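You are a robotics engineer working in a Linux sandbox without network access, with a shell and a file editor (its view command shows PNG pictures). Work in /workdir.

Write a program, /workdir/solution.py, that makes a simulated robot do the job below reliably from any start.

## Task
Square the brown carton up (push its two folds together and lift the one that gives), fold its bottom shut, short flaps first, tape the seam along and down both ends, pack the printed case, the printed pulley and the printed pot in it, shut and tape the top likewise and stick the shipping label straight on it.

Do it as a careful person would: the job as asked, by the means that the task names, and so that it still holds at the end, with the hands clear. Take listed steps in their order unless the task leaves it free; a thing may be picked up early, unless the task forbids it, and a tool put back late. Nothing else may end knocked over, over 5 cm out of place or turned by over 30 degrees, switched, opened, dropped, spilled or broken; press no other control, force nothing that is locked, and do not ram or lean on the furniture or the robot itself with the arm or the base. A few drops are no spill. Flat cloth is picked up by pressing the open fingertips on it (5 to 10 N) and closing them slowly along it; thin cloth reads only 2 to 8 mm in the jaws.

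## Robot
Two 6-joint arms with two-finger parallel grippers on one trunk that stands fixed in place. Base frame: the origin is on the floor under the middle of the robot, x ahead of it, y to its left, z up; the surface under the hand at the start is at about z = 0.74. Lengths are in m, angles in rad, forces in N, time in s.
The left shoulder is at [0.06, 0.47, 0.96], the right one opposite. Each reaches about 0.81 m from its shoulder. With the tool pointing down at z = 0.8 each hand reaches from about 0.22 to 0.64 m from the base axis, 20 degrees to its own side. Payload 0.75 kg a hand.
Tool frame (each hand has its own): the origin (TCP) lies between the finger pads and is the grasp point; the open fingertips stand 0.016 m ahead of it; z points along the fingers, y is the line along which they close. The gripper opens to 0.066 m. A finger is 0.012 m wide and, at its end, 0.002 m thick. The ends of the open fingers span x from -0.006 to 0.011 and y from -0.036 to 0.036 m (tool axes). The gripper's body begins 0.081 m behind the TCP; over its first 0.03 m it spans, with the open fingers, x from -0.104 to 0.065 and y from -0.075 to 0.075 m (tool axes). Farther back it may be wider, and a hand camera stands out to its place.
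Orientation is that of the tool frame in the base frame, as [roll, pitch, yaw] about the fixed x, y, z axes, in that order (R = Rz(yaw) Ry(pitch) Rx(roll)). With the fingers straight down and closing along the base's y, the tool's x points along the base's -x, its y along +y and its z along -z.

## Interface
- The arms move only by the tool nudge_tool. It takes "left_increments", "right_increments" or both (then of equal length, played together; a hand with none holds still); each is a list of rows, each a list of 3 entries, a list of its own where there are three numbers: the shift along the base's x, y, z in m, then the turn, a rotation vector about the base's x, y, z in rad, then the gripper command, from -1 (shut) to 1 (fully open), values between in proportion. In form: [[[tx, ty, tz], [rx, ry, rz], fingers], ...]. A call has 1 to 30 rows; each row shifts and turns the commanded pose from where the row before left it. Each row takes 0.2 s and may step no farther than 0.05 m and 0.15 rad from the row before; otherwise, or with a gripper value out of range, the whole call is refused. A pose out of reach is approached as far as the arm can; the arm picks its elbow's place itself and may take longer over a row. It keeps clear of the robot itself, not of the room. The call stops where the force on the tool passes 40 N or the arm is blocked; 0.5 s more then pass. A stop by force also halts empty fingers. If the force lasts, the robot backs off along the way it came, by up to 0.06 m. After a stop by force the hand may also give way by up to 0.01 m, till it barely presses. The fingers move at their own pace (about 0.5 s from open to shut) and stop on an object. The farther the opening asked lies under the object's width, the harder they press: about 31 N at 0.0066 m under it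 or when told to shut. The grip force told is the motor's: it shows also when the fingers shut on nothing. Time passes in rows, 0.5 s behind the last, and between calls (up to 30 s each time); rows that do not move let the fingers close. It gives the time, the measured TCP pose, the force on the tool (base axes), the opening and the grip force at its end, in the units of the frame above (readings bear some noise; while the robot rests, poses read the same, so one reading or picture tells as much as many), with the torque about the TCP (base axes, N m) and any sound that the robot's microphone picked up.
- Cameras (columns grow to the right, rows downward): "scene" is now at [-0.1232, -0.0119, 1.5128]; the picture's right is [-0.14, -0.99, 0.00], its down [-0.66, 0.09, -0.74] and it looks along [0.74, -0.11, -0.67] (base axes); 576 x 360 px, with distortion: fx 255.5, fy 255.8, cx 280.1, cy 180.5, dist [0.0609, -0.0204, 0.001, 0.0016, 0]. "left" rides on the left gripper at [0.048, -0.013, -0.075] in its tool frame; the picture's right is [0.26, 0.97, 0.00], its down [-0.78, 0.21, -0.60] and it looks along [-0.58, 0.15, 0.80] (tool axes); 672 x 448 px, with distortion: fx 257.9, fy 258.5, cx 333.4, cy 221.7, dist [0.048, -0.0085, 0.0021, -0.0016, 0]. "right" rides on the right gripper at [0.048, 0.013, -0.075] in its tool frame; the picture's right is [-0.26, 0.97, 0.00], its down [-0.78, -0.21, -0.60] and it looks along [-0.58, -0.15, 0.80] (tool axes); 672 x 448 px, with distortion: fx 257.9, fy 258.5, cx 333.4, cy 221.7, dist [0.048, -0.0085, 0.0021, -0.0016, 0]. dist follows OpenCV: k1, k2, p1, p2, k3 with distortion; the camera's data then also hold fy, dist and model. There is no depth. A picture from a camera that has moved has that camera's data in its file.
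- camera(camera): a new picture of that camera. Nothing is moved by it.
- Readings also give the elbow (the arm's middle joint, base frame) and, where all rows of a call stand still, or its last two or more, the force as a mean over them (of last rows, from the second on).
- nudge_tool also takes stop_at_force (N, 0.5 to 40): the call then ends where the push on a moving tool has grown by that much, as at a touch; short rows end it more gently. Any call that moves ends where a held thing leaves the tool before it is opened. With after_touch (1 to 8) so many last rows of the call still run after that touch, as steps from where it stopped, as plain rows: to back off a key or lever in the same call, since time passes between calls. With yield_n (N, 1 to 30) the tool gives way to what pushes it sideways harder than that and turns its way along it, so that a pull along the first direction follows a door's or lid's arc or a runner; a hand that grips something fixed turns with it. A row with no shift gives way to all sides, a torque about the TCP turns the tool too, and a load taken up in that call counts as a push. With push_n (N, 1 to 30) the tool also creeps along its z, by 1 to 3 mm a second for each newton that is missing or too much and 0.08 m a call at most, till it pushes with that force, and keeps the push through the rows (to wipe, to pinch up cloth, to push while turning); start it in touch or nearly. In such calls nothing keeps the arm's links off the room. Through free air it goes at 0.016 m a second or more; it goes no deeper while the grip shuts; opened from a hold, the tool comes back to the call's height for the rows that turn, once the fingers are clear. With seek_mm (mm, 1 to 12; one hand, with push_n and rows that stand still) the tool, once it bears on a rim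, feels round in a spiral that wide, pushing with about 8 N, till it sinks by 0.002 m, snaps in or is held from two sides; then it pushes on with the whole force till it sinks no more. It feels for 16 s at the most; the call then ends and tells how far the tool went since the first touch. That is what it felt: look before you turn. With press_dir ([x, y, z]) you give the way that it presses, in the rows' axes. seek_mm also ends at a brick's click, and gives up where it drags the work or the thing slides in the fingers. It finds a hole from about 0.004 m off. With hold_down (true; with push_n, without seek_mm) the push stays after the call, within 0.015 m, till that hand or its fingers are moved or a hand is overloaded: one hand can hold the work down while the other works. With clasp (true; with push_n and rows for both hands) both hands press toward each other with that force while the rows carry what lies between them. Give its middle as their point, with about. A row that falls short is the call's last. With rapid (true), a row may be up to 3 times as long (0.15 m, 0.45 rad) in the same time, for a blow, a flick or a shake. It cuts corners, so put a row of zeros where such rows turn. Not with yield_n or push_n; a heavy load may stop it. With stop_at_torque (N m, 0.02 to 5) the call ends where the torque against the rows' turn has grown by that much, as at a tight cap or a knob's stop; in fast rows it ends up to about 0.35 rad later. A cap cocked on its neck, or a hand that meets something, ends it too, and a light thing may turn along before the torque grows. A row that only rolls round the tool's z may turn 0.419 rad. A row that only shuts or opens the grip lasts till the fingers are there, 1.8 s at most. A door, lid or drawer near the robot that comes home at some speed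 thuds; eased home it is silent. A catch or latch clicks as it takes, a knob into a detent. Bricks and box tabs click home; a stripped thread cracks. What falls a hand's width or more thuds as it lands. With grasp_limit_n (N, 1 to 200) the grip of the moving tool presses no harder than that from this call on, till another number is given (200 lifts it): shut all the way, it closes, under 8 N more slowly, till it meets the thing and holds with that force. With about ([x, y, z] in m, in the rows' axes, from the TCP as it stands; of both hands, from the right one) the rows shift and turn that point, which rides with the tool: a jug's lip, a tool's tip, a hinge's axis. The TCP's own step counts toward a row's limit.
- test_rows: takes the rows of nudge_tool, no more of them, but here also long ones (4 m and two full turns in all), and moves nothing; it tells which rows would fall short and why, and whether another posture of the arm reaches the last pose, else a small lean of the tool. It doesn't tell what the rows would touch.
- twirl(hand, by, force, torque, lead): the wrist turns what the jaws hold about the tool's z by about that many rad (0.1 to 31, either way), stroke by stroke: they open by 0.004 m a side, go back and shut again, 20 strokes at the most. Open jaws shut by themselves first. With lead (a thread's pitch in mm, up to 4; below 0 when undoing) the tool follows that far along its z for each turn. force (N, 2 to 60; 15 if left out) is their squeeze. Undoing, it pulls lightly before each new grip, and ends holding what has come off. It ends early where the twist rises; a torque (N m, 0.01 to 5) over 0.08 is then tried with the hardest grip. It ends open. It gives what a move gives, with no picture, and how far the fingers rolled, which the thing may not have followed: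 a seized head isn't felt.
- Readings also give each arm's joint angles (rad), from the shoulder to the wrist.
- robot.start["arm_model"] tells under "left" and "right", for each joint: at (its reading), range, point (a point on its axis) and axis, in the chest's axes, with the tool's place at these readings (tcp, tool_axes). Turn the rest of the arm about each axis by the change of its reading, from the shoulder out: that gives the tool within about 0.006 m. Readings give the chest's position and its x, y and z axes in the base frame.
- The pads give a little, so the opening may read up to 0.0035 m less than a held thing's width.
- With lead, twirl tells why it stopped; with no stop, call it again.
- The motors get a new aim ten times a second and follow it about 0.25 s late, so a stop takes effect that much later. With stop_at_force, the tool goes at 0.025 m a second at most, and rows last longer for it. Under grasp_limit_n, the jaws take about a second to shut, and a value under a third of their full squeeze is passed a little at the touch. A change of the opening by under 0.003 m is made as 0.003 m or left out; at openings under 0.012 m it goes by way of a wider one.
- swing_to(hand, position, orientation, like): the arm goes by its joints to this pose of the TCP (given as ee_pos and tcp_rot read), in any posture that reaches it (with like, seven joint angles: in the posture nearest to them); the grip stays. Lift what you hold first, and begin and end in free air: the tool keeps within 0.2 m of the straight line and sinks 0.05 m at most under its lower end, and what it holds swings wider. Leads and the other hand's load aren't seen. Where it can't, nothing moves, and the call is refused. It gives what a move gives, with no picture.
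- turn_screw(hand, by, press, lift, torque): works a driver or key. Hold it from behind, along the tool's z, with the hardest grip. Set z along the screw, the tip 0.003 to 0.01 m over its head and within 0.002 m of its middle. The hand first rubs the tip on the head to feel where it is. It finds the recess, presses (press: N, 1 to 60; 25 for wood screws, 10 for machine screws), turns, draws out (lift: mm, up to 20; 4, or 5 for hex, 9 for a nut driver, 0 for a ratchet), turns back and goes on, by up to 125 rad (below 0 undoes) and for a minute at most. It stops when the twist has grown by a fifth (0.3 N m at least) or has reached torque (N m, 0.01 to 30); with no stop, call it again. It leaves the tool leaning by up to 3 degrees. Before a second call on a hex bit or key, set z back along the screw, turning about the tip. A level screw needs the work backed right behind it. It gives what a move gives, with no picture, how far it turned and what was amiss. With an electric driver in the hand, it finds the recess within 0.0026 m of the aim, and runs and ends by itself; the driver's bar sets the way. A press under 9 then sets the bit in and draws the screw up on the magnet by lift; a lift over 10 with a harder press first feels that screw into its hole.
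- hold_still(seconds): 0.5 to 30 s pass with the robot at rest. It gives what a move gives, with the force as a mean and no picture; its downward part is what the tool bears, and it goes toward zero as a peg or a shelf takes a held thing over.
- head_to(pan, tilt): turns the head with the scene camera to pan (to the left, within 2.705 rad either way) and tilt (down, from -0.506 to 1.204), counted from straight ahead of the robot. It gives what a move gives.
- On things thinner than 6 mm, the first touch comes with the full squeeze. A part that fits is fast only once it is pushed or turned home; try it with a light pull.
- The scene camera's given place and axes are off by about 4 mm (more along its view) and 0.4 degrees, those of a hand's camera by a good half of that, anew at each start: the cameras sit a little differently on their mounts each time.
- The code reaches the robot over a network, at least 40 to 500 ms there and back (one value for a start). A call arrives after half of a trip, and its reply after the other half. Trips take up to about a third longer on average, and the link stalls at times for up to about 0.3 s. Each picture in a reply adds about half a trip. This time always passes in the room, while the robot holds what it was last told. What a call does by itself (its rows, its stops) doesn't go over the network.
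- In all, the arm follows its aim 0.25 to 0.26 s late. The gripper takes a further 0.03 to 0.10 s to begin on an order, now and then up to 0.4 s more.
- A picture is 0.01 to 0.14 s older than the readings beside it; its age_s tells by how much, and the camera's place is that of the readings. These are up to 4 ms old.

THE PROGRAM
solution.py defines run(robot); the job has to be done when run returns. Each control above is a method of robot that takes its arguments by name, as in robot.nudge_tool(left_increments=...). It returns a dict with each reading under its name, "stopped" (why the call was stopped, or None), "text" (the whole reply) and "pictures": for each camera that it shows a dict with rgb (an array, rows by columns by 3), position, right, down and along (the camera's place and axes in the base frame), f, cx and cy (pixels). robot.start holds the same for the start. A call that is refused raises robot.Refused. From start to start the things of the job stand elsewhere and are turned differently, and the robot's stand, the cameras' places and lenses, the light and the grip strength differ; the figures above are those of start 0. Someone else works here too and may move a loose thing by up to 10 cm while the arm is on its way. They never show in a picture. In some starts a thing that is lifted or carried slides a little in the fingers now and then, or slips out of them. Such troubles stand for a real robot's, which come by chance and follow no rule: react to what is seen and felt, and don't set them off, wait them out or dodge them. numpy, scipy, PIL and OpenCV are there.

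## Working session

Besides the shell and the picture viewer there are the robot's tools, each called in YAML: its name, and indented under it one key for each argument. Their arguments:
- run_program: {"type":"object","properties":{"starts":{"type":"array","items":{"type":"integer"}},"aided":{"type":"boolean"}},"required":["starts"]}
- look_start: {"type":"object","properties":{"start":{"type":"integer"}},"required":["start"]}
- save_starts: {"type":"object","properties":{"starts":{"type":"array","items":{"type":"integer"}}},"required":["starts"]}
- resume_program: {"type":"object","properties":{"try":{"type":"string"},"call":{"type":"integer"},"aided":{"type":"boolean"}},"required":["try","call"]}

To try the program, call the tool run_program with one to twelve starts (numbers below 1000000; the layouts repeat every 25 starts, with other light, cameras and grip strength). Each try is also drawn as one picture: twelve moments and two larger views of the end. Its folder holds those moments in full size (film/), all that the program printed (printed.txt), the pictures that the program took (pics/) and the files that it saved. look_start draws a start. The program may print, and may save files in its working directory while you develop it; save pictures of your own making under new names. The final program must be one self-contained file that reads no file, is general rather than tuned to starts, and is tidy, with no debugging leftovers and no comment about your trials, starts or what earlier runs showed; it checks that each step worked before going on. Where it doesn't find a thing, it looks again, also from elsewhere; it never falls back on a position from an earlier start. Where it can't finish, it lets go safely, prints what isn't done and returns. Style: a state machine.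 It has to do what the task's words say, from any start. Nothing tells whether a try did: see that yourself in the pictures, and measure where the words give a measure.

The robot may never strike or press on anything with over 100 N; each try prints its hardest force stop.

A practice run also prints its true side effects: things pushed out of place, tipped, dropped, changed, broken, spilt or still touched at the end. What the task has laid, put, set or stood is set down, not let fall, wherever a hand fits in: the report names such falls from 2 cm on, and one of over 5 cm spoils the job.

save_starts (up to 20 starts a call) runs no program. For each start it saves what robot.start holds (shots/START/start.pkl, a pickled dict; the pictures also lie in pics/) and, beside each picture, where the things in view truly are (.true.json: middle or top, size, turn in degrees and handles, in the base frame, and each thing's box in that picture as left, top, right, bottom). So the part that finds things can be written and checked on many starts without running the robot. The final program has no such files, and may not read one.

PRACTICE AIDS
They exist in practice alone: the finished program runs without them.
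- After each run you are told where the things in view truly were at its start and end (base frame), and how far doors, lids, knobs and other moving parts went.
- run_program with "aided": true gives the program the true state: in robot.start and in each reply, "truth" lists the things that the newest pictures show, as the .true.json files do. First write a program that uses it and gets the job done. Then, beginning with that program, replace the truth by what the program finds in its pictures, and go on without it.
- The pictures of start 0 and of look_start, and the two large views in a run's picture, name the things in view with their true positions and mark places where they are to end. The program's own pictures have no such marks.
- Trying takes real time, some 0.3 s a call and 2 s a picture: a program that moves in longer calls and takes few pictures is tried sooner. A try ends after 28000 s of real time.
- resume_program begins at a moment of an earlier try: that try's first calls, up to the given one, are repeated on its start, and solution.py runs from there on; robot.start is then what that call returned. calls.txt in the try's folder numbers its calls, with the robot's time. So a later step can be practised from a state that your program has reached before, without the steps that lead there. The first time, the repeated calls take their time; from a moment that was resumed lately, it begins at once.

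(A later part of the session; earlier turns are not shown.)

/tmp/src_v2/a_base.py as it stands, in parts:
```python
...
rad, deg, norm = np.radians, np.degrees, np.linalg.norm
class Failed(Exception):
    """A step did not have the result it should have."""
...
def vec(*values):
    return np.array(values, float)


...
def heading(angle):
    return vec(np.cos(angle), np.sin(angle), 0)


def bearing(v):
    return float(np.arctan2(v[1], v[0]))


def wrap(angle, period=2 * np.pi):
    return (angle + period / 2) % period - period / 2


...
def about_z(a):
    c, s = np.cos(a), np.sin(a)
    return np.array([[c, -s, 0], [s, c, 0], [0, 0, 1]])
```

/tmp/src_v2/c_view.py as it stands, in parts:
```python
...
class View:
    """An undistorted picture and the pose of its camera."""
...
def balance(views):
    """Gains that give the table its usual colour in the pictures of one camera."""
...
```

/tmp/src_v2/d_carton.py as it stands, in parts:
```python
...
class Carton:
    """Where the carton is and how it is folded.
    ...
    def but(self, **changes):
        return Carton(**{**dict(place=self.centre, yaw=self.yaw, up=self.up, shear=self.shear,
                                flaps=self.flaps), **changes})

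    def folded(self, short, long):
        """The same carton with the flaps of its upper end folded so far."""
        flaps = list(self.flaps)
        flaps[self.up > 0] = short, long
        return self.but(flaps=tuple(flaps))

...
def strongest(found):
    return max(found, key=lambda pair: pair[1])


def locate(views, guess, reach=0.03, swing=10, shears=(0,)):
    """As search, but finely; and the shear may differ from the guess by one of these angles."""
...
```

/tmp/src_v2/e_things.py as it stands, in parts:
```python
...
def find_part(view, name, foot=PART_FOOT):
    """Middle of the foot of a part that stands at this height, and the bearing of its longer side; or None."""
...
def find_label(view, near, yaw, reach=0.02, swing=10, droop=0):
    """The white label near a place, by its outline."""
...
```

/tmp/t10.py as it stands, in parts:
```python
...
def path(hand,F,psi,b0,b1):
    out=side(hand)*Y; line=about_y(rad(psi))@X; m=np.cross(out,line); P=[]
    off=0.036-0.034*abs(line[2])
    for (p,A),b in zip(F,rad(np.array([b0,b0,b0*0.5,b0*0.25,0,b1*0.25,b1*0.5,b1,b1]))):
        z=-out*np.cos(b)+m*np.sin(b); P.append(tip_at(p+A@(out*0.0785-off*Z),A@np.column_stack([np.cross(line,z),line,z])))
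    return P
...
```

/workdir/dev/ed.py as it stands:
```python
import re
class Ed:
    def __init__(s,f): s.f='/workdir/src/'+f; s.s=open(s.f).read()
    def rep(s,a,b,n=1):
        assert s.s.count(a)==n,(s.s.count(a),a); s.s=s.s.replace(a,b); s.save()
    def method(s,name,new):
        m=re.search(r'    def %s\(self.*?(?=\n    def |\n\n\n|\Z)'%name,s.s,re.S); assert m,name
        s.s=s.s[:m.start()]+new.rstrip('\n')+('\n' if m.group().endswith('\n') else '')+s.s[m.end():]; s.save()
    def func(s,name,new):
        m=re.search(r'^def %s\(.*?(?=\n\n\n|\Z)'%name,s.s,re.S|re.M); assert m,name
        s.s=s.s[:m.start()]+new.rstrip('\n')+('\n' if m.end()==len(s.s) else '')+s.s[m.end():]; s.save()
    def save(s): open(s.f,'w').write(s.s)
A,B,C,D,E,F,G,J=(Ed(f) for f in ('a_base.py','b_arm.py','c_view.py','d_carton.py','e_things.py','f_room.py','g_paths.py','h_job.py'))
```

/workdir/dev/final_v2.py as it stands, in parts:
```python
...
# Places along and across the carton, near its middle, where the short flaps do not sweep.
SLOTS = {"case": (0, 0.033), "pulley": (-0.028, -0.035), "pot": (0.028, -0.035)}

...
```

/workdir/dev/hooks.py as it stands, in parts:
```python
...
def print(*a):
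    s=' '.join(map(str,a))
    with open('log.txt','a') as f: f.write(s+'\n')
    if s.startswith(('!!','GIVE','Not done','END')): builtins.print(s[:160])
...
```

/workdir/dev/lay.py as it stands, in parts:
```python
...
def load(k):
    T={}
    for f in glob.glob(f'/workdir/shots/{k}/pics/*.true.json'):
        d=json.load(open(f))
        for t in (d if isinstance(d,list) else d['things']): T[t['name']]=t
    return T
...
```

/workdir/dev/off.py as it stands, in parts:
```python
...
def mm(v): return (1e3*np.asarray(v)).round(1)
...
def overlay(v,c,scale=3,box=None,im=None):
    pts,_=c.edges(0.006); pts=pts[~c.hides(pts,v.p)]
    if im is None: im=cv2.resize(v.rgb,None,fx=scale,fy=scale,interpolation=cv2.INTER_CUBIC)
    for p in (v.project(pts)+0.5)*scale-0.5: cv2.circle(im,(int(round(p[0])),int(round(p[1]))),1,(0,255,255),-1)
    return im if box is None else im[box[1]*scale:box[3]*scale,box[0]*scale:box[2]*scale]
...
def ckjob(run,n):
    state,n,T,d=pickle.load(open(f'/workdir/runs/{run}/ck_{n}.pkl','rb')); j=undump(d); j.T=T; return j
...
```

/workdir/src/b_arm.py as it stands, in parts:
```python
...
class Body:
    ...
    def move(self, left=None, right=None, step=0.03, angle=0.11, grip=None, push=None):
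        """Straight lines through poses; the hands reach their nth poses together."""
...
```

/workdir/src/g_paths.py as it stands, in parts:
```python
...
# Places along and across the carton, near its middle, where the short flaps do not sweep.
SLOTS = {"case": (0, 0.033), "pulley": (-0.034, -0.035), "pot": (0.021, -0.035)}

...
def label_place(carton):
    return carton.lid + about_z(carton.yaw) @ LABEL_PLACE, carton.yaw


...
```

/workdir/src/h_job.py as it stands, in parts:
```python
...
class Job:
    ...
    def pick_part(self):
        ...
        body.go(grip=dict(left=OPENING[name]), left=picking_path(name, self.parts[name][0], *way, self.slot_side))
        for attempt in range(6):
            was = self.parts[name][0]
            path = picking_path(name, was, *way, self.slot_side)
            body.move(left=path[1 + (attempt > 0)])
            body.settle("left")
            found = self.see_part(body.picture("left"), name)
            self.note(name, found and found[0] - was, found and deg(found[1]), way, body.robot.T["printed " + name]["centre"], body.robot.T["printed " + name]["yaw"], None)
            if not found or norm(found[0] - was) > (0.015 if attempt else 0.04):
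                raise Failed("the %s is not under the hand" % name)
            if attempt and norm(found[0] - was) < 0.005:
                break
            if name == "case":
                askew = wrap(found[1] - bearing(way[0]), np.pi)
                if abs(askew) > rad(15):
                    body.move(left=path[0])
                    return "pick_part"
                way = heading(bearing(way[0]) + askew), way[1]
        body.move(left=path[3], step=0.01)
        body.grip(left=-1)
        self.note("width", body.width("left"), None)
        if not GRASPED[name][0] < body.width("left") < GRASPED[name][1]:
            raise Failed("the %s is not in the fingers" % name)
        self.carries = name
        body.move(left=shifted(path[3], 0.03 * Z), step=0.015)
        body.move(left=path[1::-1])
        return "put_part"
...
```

View /tmp/s.png

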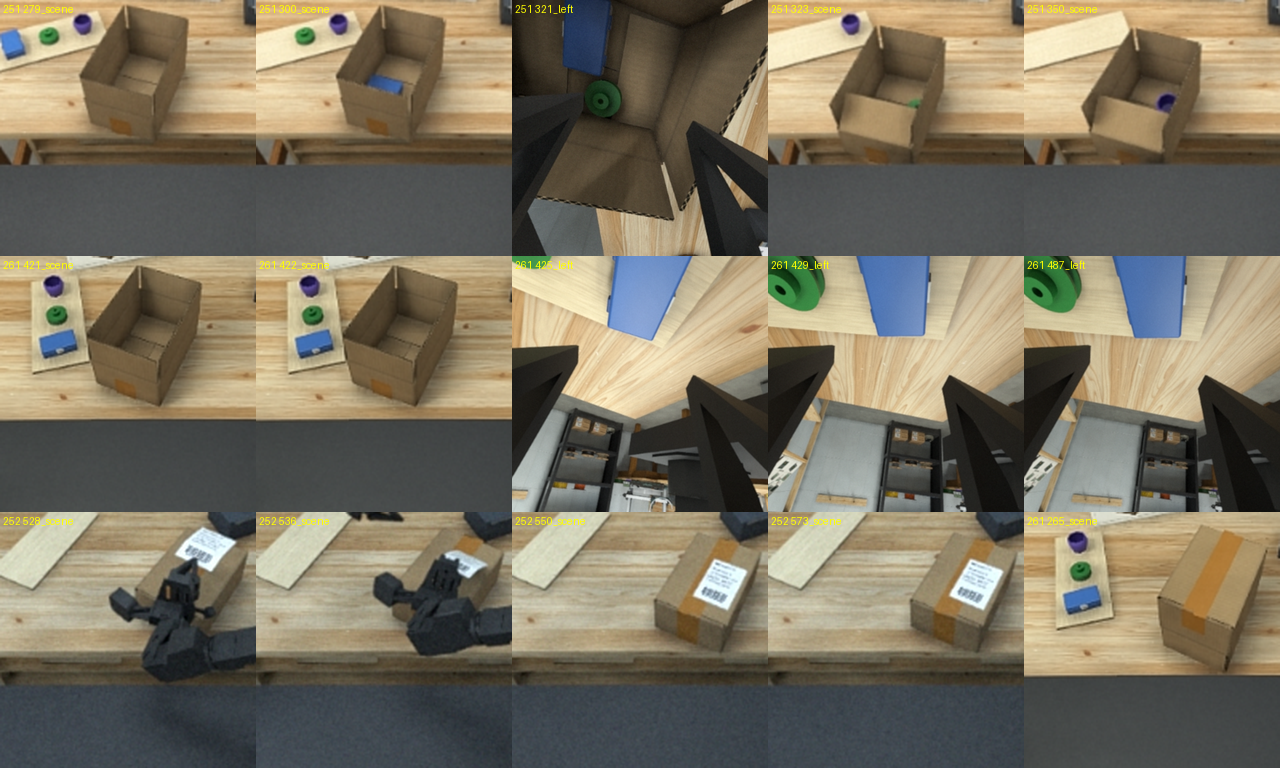

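```bash
cd /workdir; grep -n "^def find_part" -A42 src/e_things.py; grep -n "^def find_label" -A32 src/e_things.py; grep -n "^def gripper_points" -B14 -A12 src/*.py | cut -d- -f3- | cut -c1-140; cat runs/154_start261/pics/425_left.json | head -c 700
```

```text
41:def find_part(view, name, foot=PART_FOOT):
42-    """Middle of the foot of a part that stands at this height, and the bearing of its longer side; or None."""
43-    mask = cv2.morphologyEx(coloured(view, name).astype(np.float32), cv2.MORPH_CLOSE, np.ones((3, 3)))
44-    low, high = foot + vec(*PART_GIRTH[name])
45-    for blob in patches(view, mask > 0, (low + high) / 2, 0.001, 0.008):
46-        points = grid(blob.mean(0) * LEVEL, X, Y, (0.13, 0.13), 0.001)
47-        plan = points[np.minimum(view.sample(points + low * Z, mask), view.sample(points + high * Z, mask)) > 0.5]
48-        if len(plan) > 600:
49-            return plan.mean(0) + foot * Z, bearing(np.linalg.eigh(np.cov(plan.T))[1][:, -1])
50-    return None
51-
52-
53-def find_gun(view):
54-    """Middle and bearing of the lying tape gun, from its red hub and handle; or None."""
55-    red = patches(view, coloured(view, "gun"), TABLE + 0.056, 0.0015, 0.007)
56-    for hub, handle in itertools.permutations(red, 2):
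57-        long_hub, long_handle = (np.sqrt(np.linalg.eigvalsh(np.cov(p.T))[-1]) for p in (hub, handle))
58-        hub, handle = hub.mean(0), view.on_plane(view.project(handle.mean(0)), (TABLE + 0.029) * Z)
59-        if long_hub < 0.026 < long_handle and abs(norm((hub - handle)[:2]) - norm(HUB - HANDLE)) < 0.015:
60-            yaw = bearing(hub - handle) - bearing(HUB - HANDLE)
61-            return vec(*((hub + handle - about_z(yaw) @ (HUB + HANDLE)) / 2)[:2], TABLE + 0.029), yaw
62-    return None
63-
64-
65-def find_handle(view, yaw):
66-    """As find_gun, from a near view of the handle alone and its rough bearing."""
67-    for points in patches(view, coloured(view, "gun"), TABLE + 0.038, 0.0015, 0.005):
68-        way = np.linalg.eigh(np.cov(points.T))[1][:, -1]
69-        way *= np.sign(way @ heading(yaw))
70-        low, high = np.percentile(points @ way, (1, 99))
71-        if 0.1 < high - low < 0.15:
72-            middle = points.mean(0) + ((low + high) / 2 - points.mean(0) @ way) * way
73-            return vec(*(middle - about_z(bearing(way)) @ HANDLE)[:2], TABLE + 0.029), bearing(way)
74-    return None
75-
76-
77-def find_fallen_gun(view):
78-    """A place on the handle of a gun that lies any way up, and the bearing of its nose; or None."""
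79-    for points in patches(view, coloured(view, "gun"), TABLE + 0.03, 0.0012, 0.005):
80-        spread, lines = np.linalg.eigh(np.cov(points.T))
81-        for way in (lines[:, -1], -lines[:, -1]) if np.sqrt(spread[-1]) > 0.022 else ():
82-            neck = points.mean(0) + np.percentile((points - points.mean(0)) @ way, 98) * way
83-            roll = grid(neck + 0.07 * way + 0.02 * Z, way, np.cross(Z, way), (0.1, 0.15), 0.004)
124:def find_label(view, near, yaw, reach=0.02, swing=10, droop=0):
125-    """The white label near a place, by its outline."""
126-    def fit(mean, outside, *_):
127-        return mean(np.abs(outside + 0.002) < 0.002) - mean(np.abs(outside - 0.002) < 0.002)
128-
129-    return best_oblong(view, whiteness(view.rgb), near, reach,
130-                       yaw + rad(np.arange(-swing, swing + 0.1, 1)), 0.001, fit,
131-                       turn(heading(yaw + np.pi / 2), rad(droop)))
132-
133-
134-def table_limits(view):
135-    """The x of the table's front edge, and of the white leaflet or wall behind the work."""
136-    points = grid(vec(0.55, 0, TABLE), X, Y, (0.8, 0.8), 0.004)
137-    rgb = view.sample(points).astype(np.float32)
138-    wood = (rgb[..., 0] > 1.2 * rgb[..., 2]) & (rgb[..., 0] > 130)
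139-    white = ndimage.binary_opening(whiteness(rgb) > 0.5, np.ones((1, 30)))
140-    xs = points[:, 0, 0]
141-    return xs[(wood.mean(1) > 0.5).argmax()], xs[((white.any(1) & (xs > 0.6)) | (xs > 0.85)).argmax()]
142-
143-
144-def tint(rgb):
145-    """How far a colour leans from blue to red: tape more than card."""
146-    red, _, blue = np.moveaxis(rgb.astype(np.float32) + 4, -1, 0)
147-    return (red - blue) / (red + blue)
148-
149-
150-def uncovered(before, after, points):
151-    """The share of these points where the table's wood has come to light between two pictures."""
152-    was, now = before.sample(points), after.sample(points)
153-    return ((tint(was) < 0.08) & (tint(now) > 0.15) & (now[..., 0] > 100)).mean()
154-
155-
156-def amber(rgb):
        middle, R, half = self.boxes[name]
        return (np.abs((point - middle) @ R) < half)[:2].all()

    def clearance(self, points, shifts=np.zeros(3), but=()):
        """Least distance of the points from the boxes (up to 5 cm), for each shift of the points."""
        least = np.full(shifts.shape[:-1], 0.05)
        for name, (middle, R, half) in self.boxes.items():
            low = points[points[:, 2] < half[2] + 0.05]
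            if name not in but and len(low):
                out = np.abs((low - middle) @ R + (shifts @ R)[..., None, :]) - half
                least = np.minimum(least, np.maximum(np.maximum(out[..., 0], out[..., 1]), out[..., 2]).min(-1))
        return least


src/f_room.py:51:def gripper_points(poses):
    return np.vstack([p + GRIPPER @ R.T for p, R in poses])
{"position": [0.4431, 0.1749, 0.9158], "right": [-0.7687, -0.6286, -0.1179], "down": [-0.381, 0.3021, 0.8739], "along": [-0.5137, 0.7166, -0.4717], "f": 257.9, "cx": 333.4, "cy": 221.7, "fy": 258.5, "dist": [0.048, -0.0085, 0.0021, -0.0016, 0], "model": "radial", "age_s": 0.093}
```

```bash
cd /workdir; grep -n "^class View" -A32 src/c_view.py; grep -n "^def best_oblong" -A22 src/e_things.py; cat >> dev/off.py <<'E'
def pngview(f,gains=1.0):
    import json
    d=json.load(open(f[:-4]+'.json')); d['rgb']=cv2.imread(f)[...,::-1].copy(); return View(d,gains)
E
cat > /tmp/t7.py <<'E'
exec(open('/workdir/dev/off.py').read())
r='runs/154_start261/pics/'
g=balance([pngview(f) for f in sorted(glob.glob(r+'0[0-3]*_left.png'))])
for n in (425,429,433,437):
    v=pngview(r+'%d_left.png'%n,g); f=find_part(v,'case'); print(n,mm(f[0]),deg(f[1]),mm(v.p),deg(np.arccos(-v.R[2,2])))
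v=pngview(r+'422_scene.png',balance([pngview(r+'034_scene.png')])); f=find_part(v,'case'); print(mm(f[0]),deg(f[1]))
r='runs/154_start252/pics/'
for n in (550,573):
    v=pngview(r+'%d_scene.png'%n,balance([pngview(r+'036_scene.png')]))
    c,s=locate([v],Carton((0.42,-0.085),rad(-26),1,90,(90,90,90,90)) if 0 else Carton((0.42,-0.085),rad(-26),1,90).folded(90,90),0.035,10)
    m,y=label_place(c); o=find_label(v,m,y,0.03,20); print(n,mm(c.centre),deg(c.yaw),s,mm(o[0]-m),deg(o[1]-y),o[2])
E
OMP_NUM_THREADS=1 python3 /tmp/t7.py
```

```text
5:class View:
6-    """An undistorted picture and the pose of its camera."""
7-
8-    def __init__(self, picture, gains=1.0):
9-        self.p = np.array(picture["position"], float)
10-        self.R = Rotation.from_matrix(
11-            np.column_stack([picture["right"], picture["down"], picture["along"]])).as_matrix()
12-        self.given = self.p, self.R
13-        self.focal = vec(picture["f"], picture.get("fy", picture["f"]))
14-        self.centre = vec(picture["cx"], picture["cy"])
15-        K = np.eye(3)
16-        K[:2, :2], K[:2, 2] = np.diag(self.focal), self.centre
17-        self.raw = cv2.undistort(np.ascontiguousarray(picture["rgb"]), K,
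18-                                 np.array(picture.get("dist", np.zeros(5)), float))
19-        self.joints = None
20-        self.develop(gains)
21-
22-    def develop(self, gains):
23-        """Takes out the camera's brightness and colour cast, and finds the edges."""
24-        self.rgb = np.clip(self.raw * gains, 0, 255).astype(np.uint8)
25-        self.hsv = cv2.cvtColor(self.rgb, cv2.COLOR_RGB2HSV)
26-        smooth = cv2.GaussianBlur(self.rgb.astype(np.float32), (0, 0), 0.8) + 8
27-        # the robot is dark and grey, and so is whatever the picture does not cover
28-        self.dark = (smooth[..., 0] < 1.3 * smooth[..., 2]) & (smooth.max(2) < 95)
29-        shade = np.log(smooth @ vec(0.25, 0.35, 0.4).astype(np.float32))
30-        self.slope = np.dstack([cv2.Sobel(shade, cv2.CV_32F, *order) / 4 for order in ((1, 0), (0, 1))]
31-                               + [np.ones_like(shade)])
32-        self.slope[ndimage.binary_dilation(self.dark, iterations=2, border_value=1)] = 0
33-
34-    def project(self, points):
35-        local = (points - self.p) @ self.R
36-        return local[..., :2] / np.maximum(local[..., 2:], 1e-3) * self.focal + self.centre
37-
95:def best_oblong(view, image, near, reach, yaws, step, fit, slant=np.eye(3)):
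96-    """Where on a level or slanted plane an image best shows the label: place, bearing and score.
97-
98-    fit(mean, outside, x, y) gives the scores; mean(cells) is the image's mean over these cells,
99-    which lie so far outside the label's outline, at x along it and y across it.
100-    """
101-    points = grid(near, *slant.T[:2], np.broadcast_to(2 * np.array(reach) + 0.18, 2), step)
102-    plane = view.sample(points, image.astype(np.float32))
103-    cells = grid(np.zeros(3), X, Y, ((2 * int(0.09 / step) + 0.5) * step,) * 2, step) + step / 4
104-    found = []
105-    for yaw in yaws:
106-        x, y, _ = np.moveaxis(cells @ about_z(yaw), 2, 0)
107-        scores = fit(lambda part: cv2.filter2D(plane, -1, part / part.sum(), borderType=cv2.BORDER_CONSTANT),
108-                     np.maximum(np.abs(x) - LABEL_SIZE[0] / 2, np.abs(y) - LABEL_SIZE[1] / 2), x, y)
109-        found.append((points.reshape(-1, 3)[scores.argmax()], yaw, float(scores.max())))
110-    return max(found, key=lambda f: f[2])
111-
112-
113-def find_feeder(view):
114-    """The label on its feeder, by the dark rim round its held end. Its bearing points to that end."""
115-    def fit(mean, outside, x, y):
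116-        rim = (np.abs(outside - 0.01) < 0.007) & (x > -0.02)
117-        sides = [mean(rim & side) for side in (y > 0.04, y < -0.04, x > 0.06)]
425 [396.7 257.5 749. ] 93.36402976767825 [443.1 174.9 915.8] 61.85437900227586
429 [397.  256.8 749. ] 119.80225462662452 [411.2 165.4 915.7] 61.26368904101759
433 [396.4 256.5 749. ] 93.88874435064453 [453.3 182.8 916.1] 61.68674444285266
437 [397.3 256.7 749. ] 118.13974811665778 [410.7 164.2 916.4] 61.23816070995892
[404.1 246.6 749. ] 110.7900944971137
550 [404. -77. 866.] -25.159370566413035 0.4003618504148415 [-47.   5.   0.] -3.000000000000001 0.30409878492355347
573 [402. -77. 866.] -25.159370566413035 0.3998775787412013 [-45.   5.   0.] -3.000000000000001 0.30486732721328735
```

```bash
cd /workdir; grep -h -A3 "pick_part$" runs/14[89]*/log.txt runs/15[0-2]*/log.txt runs/13[6-9]*/log.txt | grep " case " | cut -c1-150 | head -40
```

```text
#291 case [-13   2   0] 54.7 (array([0.471, 0.882, 0.   ]), 25) [0.451, 0.306, 0.763] -117 None 
#293 case [ 0 -1  0] 61.9 (array([0.578, 0.816, 0.   ]), 25) [0.451, 0.306, 0.763] -117 None 
#281 case [-7  3  0] 97.1 (array([ 0.695, -0.719,  0.   ]), 25) [0.564, 0.456, 0.763] 137 None 
#285 case [-7  2  0] 150 (array([ 0.124, -0.992,  0.   ]), 25) [0.564, 0.456, 0.763] 137 None 
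#289 case [0 6 0] 126 (array([ 0.865, -0.501,  0.   ]), 25) [0.564, 0.456, 0.763] 137 None 
#293 case [ 0 -2  0] 134 (array([ 0.588, -0.809,  0.   ]), 25) [0.564, 0.456, 0.763] 137 None 
#295 case [-2  2  0] 131 (array([ 0.696, -0.718,  0.   ]), 25) [0.564, 0.456, 0.763] 137 None 
#555 case [ 2 -1  0] 67 (array([0.235, 0.972, 0.   ]), 25) [0.364, 0.386, 0.763] -105 None 
#559 case [ 0 -1  0] 73.5 (array([0.391, 0.92 , 0.   ]), 25) [0.364, 0.386, 0.763] -105 None 
#315 case [5 5 0] 148 (array([ 0.852, -0.523,  0.   ]), 25) [0.545, 0.396, 0.763] 150 None 
#317 case [0 0 0] 149 (array([ 0.845, -0.535,  0.   ]), 25) [0.545, 0.396, 0.763] 150 None 
#270 case [-1  6  0] 59.7 (array([0.423, 0.906, 0.   ]), 25) [0.49, 0.423, 0.763] -115 None 
#272 case [0 0 0] 61 (array([0.504, 0.864, 0.   ]), 25) [0.49, 0.423, 0.763] -115 None 
#263 case [-4 -3  0] 143 (array([ 0.825, -0.565,  0.   ]), 15) [0.376, 0.247, 0.763] -36 None 
#265 case [0 0 0] 143 (array([ 0.802, -0.598,  0.   ]), 15) [0.376, 0.247, 0.763] -36 None 
#288 case [-2 -6  0] 76.8 (array([-0.155, -0.988,  0.   ]), 25) [0.563, 0.261, 0.763] 80 None 
#293 case [0 0 0] 76.2 (array([-0.229, -0.973,  0.   ]), 25) [0.563, 0.261, 0.763] 80 None 
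#272 case [-5 -6  0] -141 (array([-0.735, -0.678,  0.   ]), 25) [0.397, 0.406, 0.763] -140 None 
#274 case [0 0 0] -142 (array([-0.78 , -0.626,  0.   ]), 25) [0.397, 0.406, 0.763] -140 None 
#273 case [  3 -10   0] 164 (array([ 0.992, -0.126,  0.   ]), 25) [0.592, 0.214, 0.763] -10 None 
#276 case [-1  0  0] 167 (array([ 0.959, -0.282,  0.   ]), 25) [0.592, 0.214, 0.763] -10 None 
#412 case [ -2 -10   0] 125 (array([ 0.711, -0.703,  0.   ]), 25) [0.564, 0.457, 0.763] 137 None 
#414 case [-1  1  0] 133 (array([ 0.577, -0.817,  0.   ]), 25) [0.564, 0.457, 0.763] 137 None 
#274 case [-13   1   0] 129 (array([-0.605,  0.796,  0.   ]), 25) [0.451, 0.347, 0.763] -51 None 
#276 case [0 0 0] 126 (array([-0.624,  0.782,  0.   ]), 25) [0.451, 0.347, 0.763] -51 None 
#330 case [-20  -9   0] 64.1 (array([ 0.032, -0.999,  0.   ]), 25) [0.568, 0.227, 0.763] 66 None 
#332 case [ 0 -1  0] 65.6 (array([-0.437, -0.899,  0.   ]), 25) [0.568, 0.227, 0.763] 66 None 
#280 case [1 2 0] -162 (array([0.885, 0.465, 0.   ]), 25) [0.542, 0.395, 0.763] -153 None 
#284 case [0 0 0] -157 (array([0.95 , 0.313, 0.   ]), 25) [0.542, 0.395, 0.763] -153 None 
#297 case [5 4 0] 146 (array([ 0.824, -0.566,  0.   ]), 25) [0.569, 0.336, 0.763] 153 None 
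#299 case [-1  1  0] 147 (array([ 0.83 , -0.557,  0.   ]), 25) [0.569, 0.336, 0.763] 153 None 
#282 case [-3  2  0] 56.2 (array([0.464, 0.886, 0.   ]), 25) [0.451, 0.305, 0.763] -118 None 
#284 case [ 0 -1  0] 61.6 (array([0.557, 0.831, 0.   ]), 25) [0.451, 0.305, 0.763] -118 None 
#268 case [-5  1  0] 60.2 (array([0.365, 0.931, 0.   ]), 25) [0.533, 0.338, 0.763] -109 None 
#273 case [ 0 -1  0] 67.6 (array([0.496, 0.868, 0.   ]), 25) [0.533, 0.338, 0.763] -109 None 
#311 case [-12 -14   0] 76.3 (array([ 0.934, -0.358,  0.   ]), 25) [0.628, 0.215, 0.763] 67 None 
#313 case [-5 -3  0] 70.3 (array([-0.237, -0.971,  0.   ]), 25) [0.628, 0.215, 0.763] 67 None 
#327 case [-12 -14   0] 75.3 (array([ 0.923, -0.385,  0.   ]), 25) [0.628, 0.215, 0.763] 67 None 
#332 case [-5 -4  0] 69.6 (array([-0.254, -0.967,  0.   ]), 25) [0.628, 0.215, 0.763] 67 None 
#347 case [-11 -14   0] 76.9 (array([ 0.936, -0.353,  0.   ]), 25) [0.628, 0.215, 0.763] 67 None 
```

```bash
cd /workdir; cat > /tmp/t7.py <<'E'
exec(open('/workdir/dev/off.py').read())
import re
L=[l for l in open('runs/148_start200/log.txt') if l.startswith('==')]
K=ckjob('148_start200',int(re.match(r'== #(\d+)',[l for l in L if 'take_label' in l][-1])[1])).carton
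for run in ('154_start252','154_start253','154_start254','154_start256','154_start258','154_start259','154_start260'):
  r='runs/%s/pics/'%run; S=sorted(glob.glob(r+'*_scene.png')); g=balance([pngview(S[0])])
  for f in S[-2:] if '252' in run else S[-1:]:
    v=pngview(f,g)
    c,s=locate([v],K.but(place=vec(0.42,-0.07,K.centre[2]),yaw=rad(-27)),0.08,10)
    m,y=label_place(c); o=find_label(v,m,y,0.03,20); print(run,f[-13:],mm(c.centre),round(deg(c.yaw),1),round(s,2),mm((o[0]-m)@about_z(y)),round(deg(o[1]-y),1),round(o[2],2), g)
E
OMP_NUM_THREADS=1 python3 /tmp/t7.py; grep -n "^def whiteness" -A6 src/*.py; grep -n "^def locate" -A32 src/*.py | cut -d- -f3-
```

```text
154_start252 550_scene.png [416. -78. 794.] -27.3 0.45 [-4.9 -1.4  0. ] 0.0 0.62 [1.18 1.06 0.98]
154_start252 573_scene.png [418. -78. 794.] -26.9 0.45 [-6.7 -2.3  0. ] 0.0 0.62 [1.18 1.06 0.98]
154_start253 556_scene.png [433. -85. 794.] -27.8 0.49 [-4. -1.  0.] 1.0 0.61 [1.16 1.32 1.45]
154_start254 614_scene.png [413. -58. 794.] -29.1 0.44 [-2.2 -0.1  0. ] -1.0 0.59 [0.96 0.99 0.98]
154_start256 560_scene.png [422. -90. 794.] -26.9 0.46 [-5.8  0.4  0. ] -1.0 0.66 [1.17 1.19 1.2 ]
154_start258 955_scene.png [424. -47. 794.] -28.2 0.45 [ 0.5 -3.1  0. ] -4.0 0.64 [1.04 1.09 1.11]
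154_start259 538_scene.png [442. -82. 794.] -30.4 0.46 [-14.2  -1.4   0. ] -1.0 0.63 [1.16 1.19 1.18]
154_start260 580_scene.png [434.  12. 794.] -29.5 0.47 [-11.8  -5.5   0. ] -2.0 0.59 [1.09 1.11 1.14]
src/e_things.py:89:def whiteness(rgb):
src/e_things.py-90-    """1 for white paper, 0 for card, wood and whatever is dark."""
src/e_things.py-91-    rgb = rgb.astype(np.float32) + 1
src/e_things.py-92-    return np.clip((rgb[..., 2] / rgb[..., 0] - 0.72) / 0.12, 0, 1) * np.clip((rgb[..., 0] - 100) / 40, 0, 1)
src/e_things.py-93-
src/e_things.py-94-
src/e_things.py-95-def best_oblong(view, image, near, reach, yaws, step, fit, slant=np.eye(3)):
src/d_carton.py:134:def locate(views, guess, reach=0.03, swing=10, shears=(0,)):
    """As search, but finely; and the shear may differ from the guess by one of these angles."""
    if reach > 0.05:
        guess, reach, swing = search(views, guess, reach, swing, 0.006, 0.02)[0], 0.015, 6
    rough = strongest(search(views, guess.but(shear=guess.shear + s), reach, swing) for s in shears)[0]
    return strongest(search(views, rough.but(shear=rough.shear + s), 0.003, 1.5, 0.001)
                     for s in ((-3, -1.5, 0, 1.5, 3) if len(shears) > 1 else (0,)))


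def likeness(old, new, carton):
    """How alike two pictures from one place are along the carton's edges, where the robot does not hide them."""
    points = carton.edges(0.004)[0]
    points = points[~carton.hides(points, old.p)] + grid(np.zeros(3), X, Y, (0.009, 0.009), 0.003).reshape(-1, 1, 3)
    a, b = (view.sample(points, view.slope).reshape(-1, 3) for view in (old, new))
    seen = np.minimum(a[:, 2], b[:, 2]) > 0.99
    a, b = (slope[seen, :2] / (norm(slope[seen, :2], axis=1, keepdims=True) + 0.08) for slope in (a, b))
    return (a * b).sum() / (norm(a) * norm(b) + 1e-9)


def flat_cartons(view):
    """Where the flat carton may lie, either way round: at or near a plain brown oblong on the grained table."""
    step = 0.005
    points = grid(vec(0.48, 0, TABLE + 0.01), X, Y, (0.8, 1.1), step)
    shade = np.log(view.sample(points).astype(np.float32) + 8)
    grain = np.abs(cv2.Laplacian(shade[..., 2], cv2.CV_32F))
    brown = (shade[..., 0] - shade[..., 2] > 0.3) & (shade[..., 0] > np.log(80))
    tint = shade[..., 0] - 2 * shade[..., 2]
    likely = brown * (np.clip(1 - grain / 0.06, 0, 1) + np.clip((tint - np.median(tint[brown])) / 0.2, -1, 1))
    cells, best = grid(np.zeros(3), X, Y, (0.505, 0.505), step) + step / 2, (-np.inf,)
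    for yaw in np.arange(0, np.pi, rad(3)):
        outside = (np.abs(cells @ about_z(yaw)) - (0.185, 0.126, 1)).max(2)
        scores = cv2.filter2D(likely, -1, 1.0 * (outside < 0) - 0.7 * (np.abs(outside - 0.015) < 0.015),
                              borderType=cv2.BORDER_CONSTANT)
```

```bash
cd /workdir; cat > /tmp/t7.py <<'E'
exec(open('/workdir/dev/off.py').read())
import re
L=[l for l in open('runs/148_start200/log.txt') if l.startswith('==')]
K=ckjob('148_start200',int(re.match(r'== #(\d+)',[l for l in L if 'take_label' in l][-1])[1])).carton
r='runs/154_start252/pics/'; S=sorted(glob.glob(r+'*_scene.png')); g=balance([pngview(S[0])]); ims=[]
for f in (r+'505_scene.png',r+'518_scene.png',r+'550_scene.png',r+'573_scene.png'):
    v=pngview(f,g)
    for sh in (84,87,90,93):
      o=[]
      for reach,sw in ((0.035,10),(0.14,40)):
        c,s=locate([v],K.but(place=vec(0.42,-0.08,K.centre[2]),yaw=rad(-27),shear=sh),reach,sw)
        o+=[mm(c.centre[:2]),round(deg(c.yaw),1),round(s,2)]
      print(f[-13:],sh,*o)
print(K.shear)
E
OMP_NUM_THREADS=1 python3 /tmp/t7.py; tail -42 runs/154_start252/calls.txt | awk '{printf "%s:%s:%s ",$1,$2,substr($4,1,3)}'
```

```text
505_scene.png 84 [432. -69.] -33.2 0.44 [432. -68.] -33.1 0.44
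505_scene.png 87 [429. -67.] -32.3 0.45 [429. -67.] -32.6 0.45
505_scene.png 90 [430. -68.] -32.8 0.44 [429. -68.] -33.5 0.43
505_scene.png 93 [427. -66.] -32.3 0.44 [429. -67.] -32.6 0.44
518_scene.png 84 [432. -69.] -33.2 0.44 [432. -69.] -33.1 0.44
518_scene.png 87 [429. -67.] -32.3 0.45 [429. -68.] -32.6 0.44
518_scene.png 90 [428. -67.] -32.8 0.43 [428. -67.] -33.1 0.43
518_scene.png 93 [430. -68.] -32.3 0.42 [430. -68.] -32.6 0.43
550_scene.png 84 [416. -77.] -27.0 0.46 [417. -77.] -26.9 0.46
550_scene.png 87 [413. -76.] -27.0 0.46 [413. -76.] -26.9 0.45
550_scene.png 90 [415. -77.] -27.0 0.45 [415. -76.] -26.5 0.45
550_scene.png 93 [415. -77.] -26.6 0.46 [415. -77.] -26.9 0.46
573_scene.png 84 [417. -77.] -26.6 0.47 [416. -77.] -26.9 0.47
573_scene.png 87 [415. -77.] -26.6 0.46 [415. -77.] -26.5 0.46
573_scene.png 90 [415. -76.] -26.6 0.45 [415. -76.] -26.5 0.45
573_scene.png 93 [415. -77.] -26.6 0.46 [417. -77.] -26.9 0.46
88.5
493:836.4:nud 494:836.6:cam 495:841.2:nud 496:842.8:nud 497:843.0:cam 498:845.3:nud 499:847.3:nud 500:849.1:nud 501:850.9:nud 502:852.7:nud 503:854.2:nud 504:860.8:nud 505:863.8:swi 506:865.0:nud 507:871.0:nud 508:872.4:nud 509:874.3:nud 510:878.7:nud 511:879.0:cam 512:884.5:nud 513:886.5:nud 514:887.5:nud 515:888.5:nud 516:889.4:nud 517:890.8:nud 518:892.4:nud 519:893.7:nud 520:895.3:nud 521:896.6:nud 522:898.2:nud 523:899.5:nud 524:901.1:nud 525:902.5:nud 526:904.0:nud 527:905.4:nud 528:907.1:nud 529:908.6:nud 530:910.3:nud 531:911.7:nud 532:914.6:nud 533:919.0:nud 534:919.3:cam 
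```

```bash
cd /workdir; cat > /tmp/t7.py <<'E'
exec(open('/workdir/dev/off.py').read())
import re
L=[l for l in open('runs/148_start200/log.txt') if l.startswith('==')]
K=ckjob('148_start200',int(re.match(r'== #(\d+)',[l for l in L if 'take_label' in l][-1])[1])).carton
r='runs/154_start252/pics/'; S=sorted(glob.glob(r+'*_scene.png')); g=balance([pngview(S[0])]); rng=np.random.default_rng(0)
v=pngview(r+'573_scene.png',g); p0,R0=v.p,v.R
for k in range(14):
    v.p=p0+rng.normal(size=3)*(0.004,0.004,0.002); v.R=about_z(rng.normal()*0.01)@R0
    c,s=strongest([locate([v],K.but(place=vec(0.425,-0.075,K.centre[2]),yaw=rad(-30)),reach,sw) for reach,sw in ((0.035,10),(0.14,40))])
    m,y=label_place(c); o=find_label(v,m,y,0.03,20); print(mm(c.centre[:2]),round(deg(c.yaw),1),round(s,2),mm((o[0]-m)@about_z(y)),round(deg(o[1]-y),1),round(o[2],2))
im=overlay(v,c,5,(230,150,350,260)); cv2.imwrite('/tmp/s.png',im[...,::-1])
E
OMP_NUM_THREADS=1 python3 /tmp/t7.py; grep -h " label " runs/1[3-5]*/log.txt | grep -v "hangs\|None" | cut -c1-60 | tail -12; grep -h -B2 "== .*check_label" runs/1[4-5]*/log.txt | grep see | cut -c1-80 | tail
```

```text
[415. -76.] -26.4 0.45 [-2.2 -2.2  0. ] -1.0 0.62
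[415. -70.] -26.1 0.45 [-3.6 -1.8  0. ] 0.0 0.61
[413. -82.] -26.5 0.45 [-5.8 -1.8  0. ] -1.0 0.62
[405. -82.] -27.0 0.45 [-5.8 -1.8  0. ] -1.0 0.62
[417. -73.] -26.1 0.45 [-6.7 -2.2  0. ] 0.0 0.61
[416. -70.] -26.5 0.45 [-6.7 -2.2  0. ] -1.0 0.62
[419. -82.] -27.4 0.45 [-6.7 -2.3  0. ] 0.0 0.62
[413. -77.] -26.5 0.45 [-5.4 -2.7  0. ] -1.0 0.61
[414. -72.] -26.5 0.45 [-2.2 -2.2  0. ] -1.0 0.62
[413. -69.] -25.1 0.45 [-2.7 -1.3  0. ] -1.0 0.62
[411. -66.] -26.1 0.45 [-2.3 -2.2  0. ] -1.0 0.61
[417. -66.] -25.5 0.45 [-0.  -2.2  0. ] 0.0 0.61
[420. -77.] -27.4 0.45 [-2.2 -2.3  0. ] 0.0 0.62
[415. -72.] -26.4 0.45 [-5.4 -2.7  0. ] -1.0 0.61
#685 label [-9 -2  0] -2 0.567 T[409 -83 845]y-123t1 
#542 label [-6 -2  0] 0 0.617 T[ 407 -105  845]y-120t0 
#663 label [ 6 -4  0] -3 0.502 T[399 -70 844]y-127t1 
#531 label [-3 -2  0] -2 0.583 T[410 -91 845]y-120t0 
#535 label [-14   2   0] 0 0.637 T[391 -84 845]y-120t0 
#565 label 1 0.634 T[358 -66 845]y-122t0 
#566 label 0 0.603 T[372   4 845]y-120t1 
#577 label -5 0.628 T[ 393 -100  845]y-123t1 
!! FAILED 541 take_label the label cannot be pinched by itse
#596 label 1 0.628 T[356 -65 845]y-122t0 
#562 label 0 0.614 T[410 -96 845]y-120t0 
#584 label 0 0.631 T[356 -65 845]y-122t0 
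#562 see C[433 -84]y-32s88 0.47 
#562 see C[433 -84]y-32s88 0.47 
#584 see C[388 -57]y-34s88 0.487 
#584 see C[388 -57]y-34s88 0.487 
```

View /tmp/s.png

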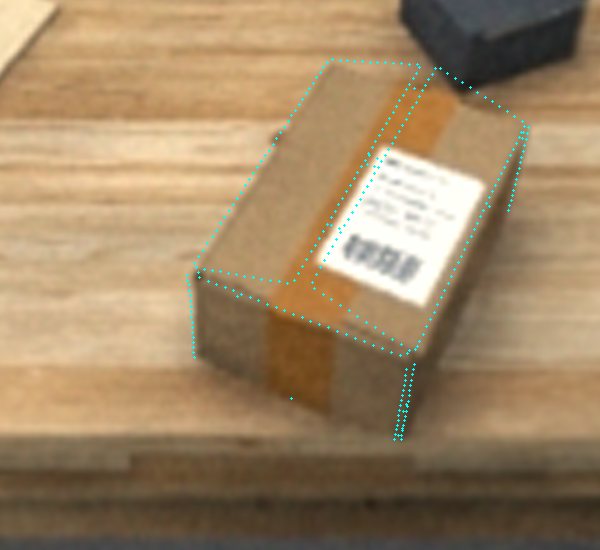

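```bash
cd /workdir; cat > /tmp/t7.py <<'E'
exec(open('/workdir/dev/off.py').read())
import re
L=[l for l in open('runs/148_start200/log.txt') if l.startswith('==')]
K=ckjob('148_start200',int(re.match(r'== #(\d+)',[l for l in L if 'take_label' in l][-1])[1])).carton
print(K.flaps)
for run in ('154_start252','154_start253','154_start254','154_start256','154_start258','154_start259','153_start220','153_start221','153_start222'):
  r='runs/%s/pics/'%run; S=sorted(glob.glob(r+'*_scene.png')); g=balance([pngview(S[0])]); v=pngview(S[-1],g); o=[]
  for a in (90,70,45):
    c,s=strongest([locate([v],K.folded(90,a).but(place=vec(0.425,-0.075,K.centre[2]),yaw=rad(-30)),reach,sw) for reach,sw in ((0.035,10),(0.14,40))])
    m,y=label_place(c); f=find_label(v,m,y,0.03,20); o+=['|',mm(c.centre[:2]),round(deg(c.yaw),1),round(s,2),round(deg(f[1]-y)),round(f[2],2)]
  print(run[-3:],*o)
E
OMP_NUM_THREADS=1 python3 /tmp/t7.py; grep -n "def folded" -A8 src/d_carton.py;  grep -n "def edges" -A32 src/d_carton.py
```

```text
((90, 90), (90, 70))
252 | [417. -76.] -27.4 0.46 0 0.62 | [418. -78.] -27.0 0.45 0 0.62 | [416. -79.] -27.4 0.34 0 0.62
253 | [437. -85.] -28.3 0.49 2 0.61 | [433. -86.] -28.7 0.49 2 0.61 | [435. -87.] -28.7 0.36 2 0.61
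254 | [416. -57.] -30.0 0.44 0 0.58 | [413. -58.] -29.2 0.45 -1 0.59 | [414. -61.] -29.9 0.31 0 0.59
256 | [425. -86.] -26.1 0.44 -2 0.65 | [422. -86.] -26.4 0.46 -1 0.66 | [422. -90.] -27.0 0.35 -1 0.66
258 | [425. -46.] -28.3 0.47 -3 0.64 | [424. -47.] -28.1 0.45 -4 0.64 | [423. -48.] -29.5 0.32 -2 0.64
259 | [445. -81.] -31.4 0.45 0 0.64 | [441. -82.] -30.5 0.46 0 0.63 | [443. -85.] -31.7 0.34 1 0.64
220 | [432. -74.] -27.8 0.42 -2 0.6 | [433. -71.] -28.3 0.44 -2 0.6 | [433. -73.] -29.2 0.35 -1 0.6
221 | [426. -47.] -32.1 0.55 0 0.68 | [424. -45.] -31.4 0.49 -1 0.68 | [422. -46.] -32.1 0.39 0 0.68
222 | [428. -73.] -29.5 0.46 -1 0.64 | [425. -73.] -29.2 0.46 -1 0.64 | [424. -75.] -29.9 0.35 0 0.65
39:    def folded(self, short, long):
40-        """The same carton with the flaps of its upper end folded so far."""
41-        flaps = list(self.flaps)
42-        flaps[self.up > 0] = short, long
43-        return self.but(flaps=tuple(flaps))
44-
45-    def panels(self):
46-        """Outer faces of walls and flaps, each as a corner, two sides and whether it is a flap."""
47-        corner = self.centre - self.LENGTH / 2 * self.u - self.WIDTH / 2 * self.rise
63:    def edges(self, spacing=0.012):
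64-        """Points on the edges that show in pictures, and the edges' directions."""
65-        points, directions = [], []
66-        for corner, a, b, flap in self.panels():
67-            lines = [(corner, b), (corner + a, b)]
68-            if flap:
69-                lines.append((corner + b, a))
70-                if abs(unit(b) @ self.v) < 0.8:
71-                    lines.append((corner, a))
72-            for start, side in lines:
73-                count = int(norm(side) / spacing)
74-                points.append(start + np.outer((np.arange(count) + 0.5) / count, side))
75-                directions.append(np.tile(unit(side), (count, 1)))
76-        return np.vstack(points), np.vstack(directions)
77-
78-    def outline(self):
79-        """Points round the carton where it meets the table."""
80-        half = (self.LENGTH / 2 + self.WIDTH / 2 * abs(np.cos(rad(self.shear))) + self.BOARD,
81-                self.WIDTH / 2 + self.BOARD if self.up else self.LONG_HINGE + self.FLAP)
82-        line, ends = np.linspace(-1, 1, 9), np.repeat([-1, 1], 9)
83-        ring = np.vstack([np.column_stack([np.tile(line, 2), ends]), np.column_stack([ends, np.tile(line, 2)])])
84-        return self.foot + ring * half @ np.array([self.u, self.n])
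85-
86-    def hides(self, points, eye):
87-        hidden = np.zeros(len(points), bool)
88-        sight = eye - points
89-        for corner, a, b, _ in self.panels():
90-            normal = unit(np.cross(a, b))
91-            f = (corner - points) @ normal / (sight @ normal + 1e-9)
92-            hit = points + f[:, None] * sight - corner
93-            hidden |= ((f * norm(sight, axis=1) > 0.002) & (f < 1)
94-                       & (np.abs(hit @ unit(a) - norm(a) / 2) < norm(a) / 2 + 0.002)
95-                       & (np.abs(hit @ unit(b) - norm(b) / 2) < norm(b) / 2 - 0.001))
```

```bash
cd /workdir; cat > /tmp/t7.py <<'E'
exec(open('/workdir/dev/off.py').read())
r='runs/154_start252/pics/'; S=sorted(glob.glob(r+'*_scene.png')); g=balance([pngview(S[0])])
V=[pngview(r+'%d_scene.png'%n,g) for n in (504,518,550,573)]
for sh in (84,88,92):
  for a in (90,70):
    c=Carton((0.43,-0.07),rad(-32),1,sh,((90,90),(90,a))); o=[]
    for v in V:
        c,s=strongest([locate([v],c,reach,sw) for reach,sw in ((0.035,10),(0.14,40))]); o+=[mm(c.centre[:2]),round(deg(c.yaw)),round(s,2)]
    m,y=label_place(c); f=find_label(v,m,y,0.03,20); print(sh,a,*o,'|',round(deg(f[1]-y)),round(f[2],2))
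E
OMP_NUM_THREADS=1 python3 /tmp/t7.py; grep -n "def check_label" -A8 runs/154_start252/solution.py; ls runs/154_start252/film
```

```text
84 90 [429. -69.] -32 0.42 [431. -69.] -34 0.42 [417. -76.] -27 0.45 [418. -76.] -27 0.44 | 0 0.62
84 70 [433. -69.] -33 0.43 [432. -69.] -33 0.44 [416. -77.] -27 0.46 [416. -77.] -27 0.47 | 0 0.62
88 90 [430. -69.] -33 0.45 [430. -70.] -33 0.46 [417. -76.] -27 0.46 [417. -76.] -27 0.46 | 0 0.62
88 70 [430. -68.] -33 0.44 [428. -67.] -33 0.44 [416. -78.] -27 0.45 [417. -78.] -27 0.45 | 0 0.62
92 90 [429. -70.] -32 0.44 [429. -70.] -33 0.45 [415. -71.] -24 0.45 [418. -69.] -17 0.46 | -10 0.62
92 70 [430. -68.] -32 0.43 [430. -68.] -33 0.43 [414. -76.] -27 0.45 [416. -77.] -27 0.45 | 0 0.62
2190:    def check_label(self):
2191-        middle, yaw = label_place(self.carton)
2192-        way, score = find_label(self.last_look, middle, yaw, 0.03, 20)[1:]
2193-        if score < 0.3 or abs(way - yaw) > rad(8):
2194-            print("Not done: the label does not lie straight on the lid.")
2195-        return None
2196-
2197-    def back_off(self, hand):
2198-        """Lifts an empty hand off whatever it touches, and takes it to its resting place."""
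00_0s.png
01_80s.png
02_150s.png
03_248s.png
04_418s.png
05_479s.png
06_565s.png
07_699s.png
08_789s.png
09_829s.png
10_843s.png
11_920s.png
```

```bash
cd /workdir; cat > /tmp/e.py <<'E'
exec(open('/workdir/dev/ed.py').read())
G.rep('"pulley": (-0.034, -0.035), "pot": (0.021, -0.035)}','"pulley": (-0.028, -0.035), "pot": (0.028, -0.035)}')
J.rep('''> (0.015 if attempt else 0.04):
                raise Failed("the %s is not under the hand" % name)
            if attempt and norm(found[0] - was) < 0.005:
                break
            if name == "case":
                askew = wrap(found[1] - bearing(way[0]), np.pi)
                if abs(askew) > rad(15):
                    body.move(left=path[0])
                    return "pick_part"
                way = heading(bearing(way[0]) + askew), way[1]
''','''> (0.022 if attempt else 0.04):
                raise Failed("the %s is not under the hand" % name)
            # the first look, from higher up, shows too little of the case to tell its bearing
            askew = wrap(found[1] - bearing(way[0]), np.pi) if name == "case" and attempt else 0.0
            if abs(askew) > rad(20):
                body.move(left=path[0])
                return "pick_part"
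            if attempt and norm(found[0] - was) < 0.005 and abs(askew) < rad(7):
                break
            way = heading(bearing(way[0]) + askew), way[1]
''')
E
python3 /tmp/e.py; ls runs/154_start257/pics | grep png | tr '\n' ' ' | cut -c380-760; python3 - <<'E'
from PIL import Image
import glob
r='/workdir/runs/154_start257/'
S=sorted(glob.glob(r+'pics/*_scene.png'))
a=Image.open(S[-1]).crop((330,130,530,290)).resize((600,480),Image.LANCZOS)
b=Image.open(S[1]).crop((330,130,530,290)).resize((600,480),Image.LANCZOS)
s=Image.new('RGB',(1200,480)); s.paste(b,(0,0)); s.paste(a,(600,0)); s.save('/tmp/s.png')
E
```

```text
png 126_scene.png 141_left.png 142_scene.png 144_right.png 149_right.png 166_left.png 169_left.png 194_left.png 197_left.png 202_left.png 206_left.png 210_left.png 212_left.png 263_scene.png 264_scene.png 266_right.png 268_scene.png 269_scene.png 275_scene.png 291_scene.png 292_scene.png 296_left.png 298_left.png 303_scene.png 306_scene.png 311_left.png 313_scene.png 314_scene.p
```

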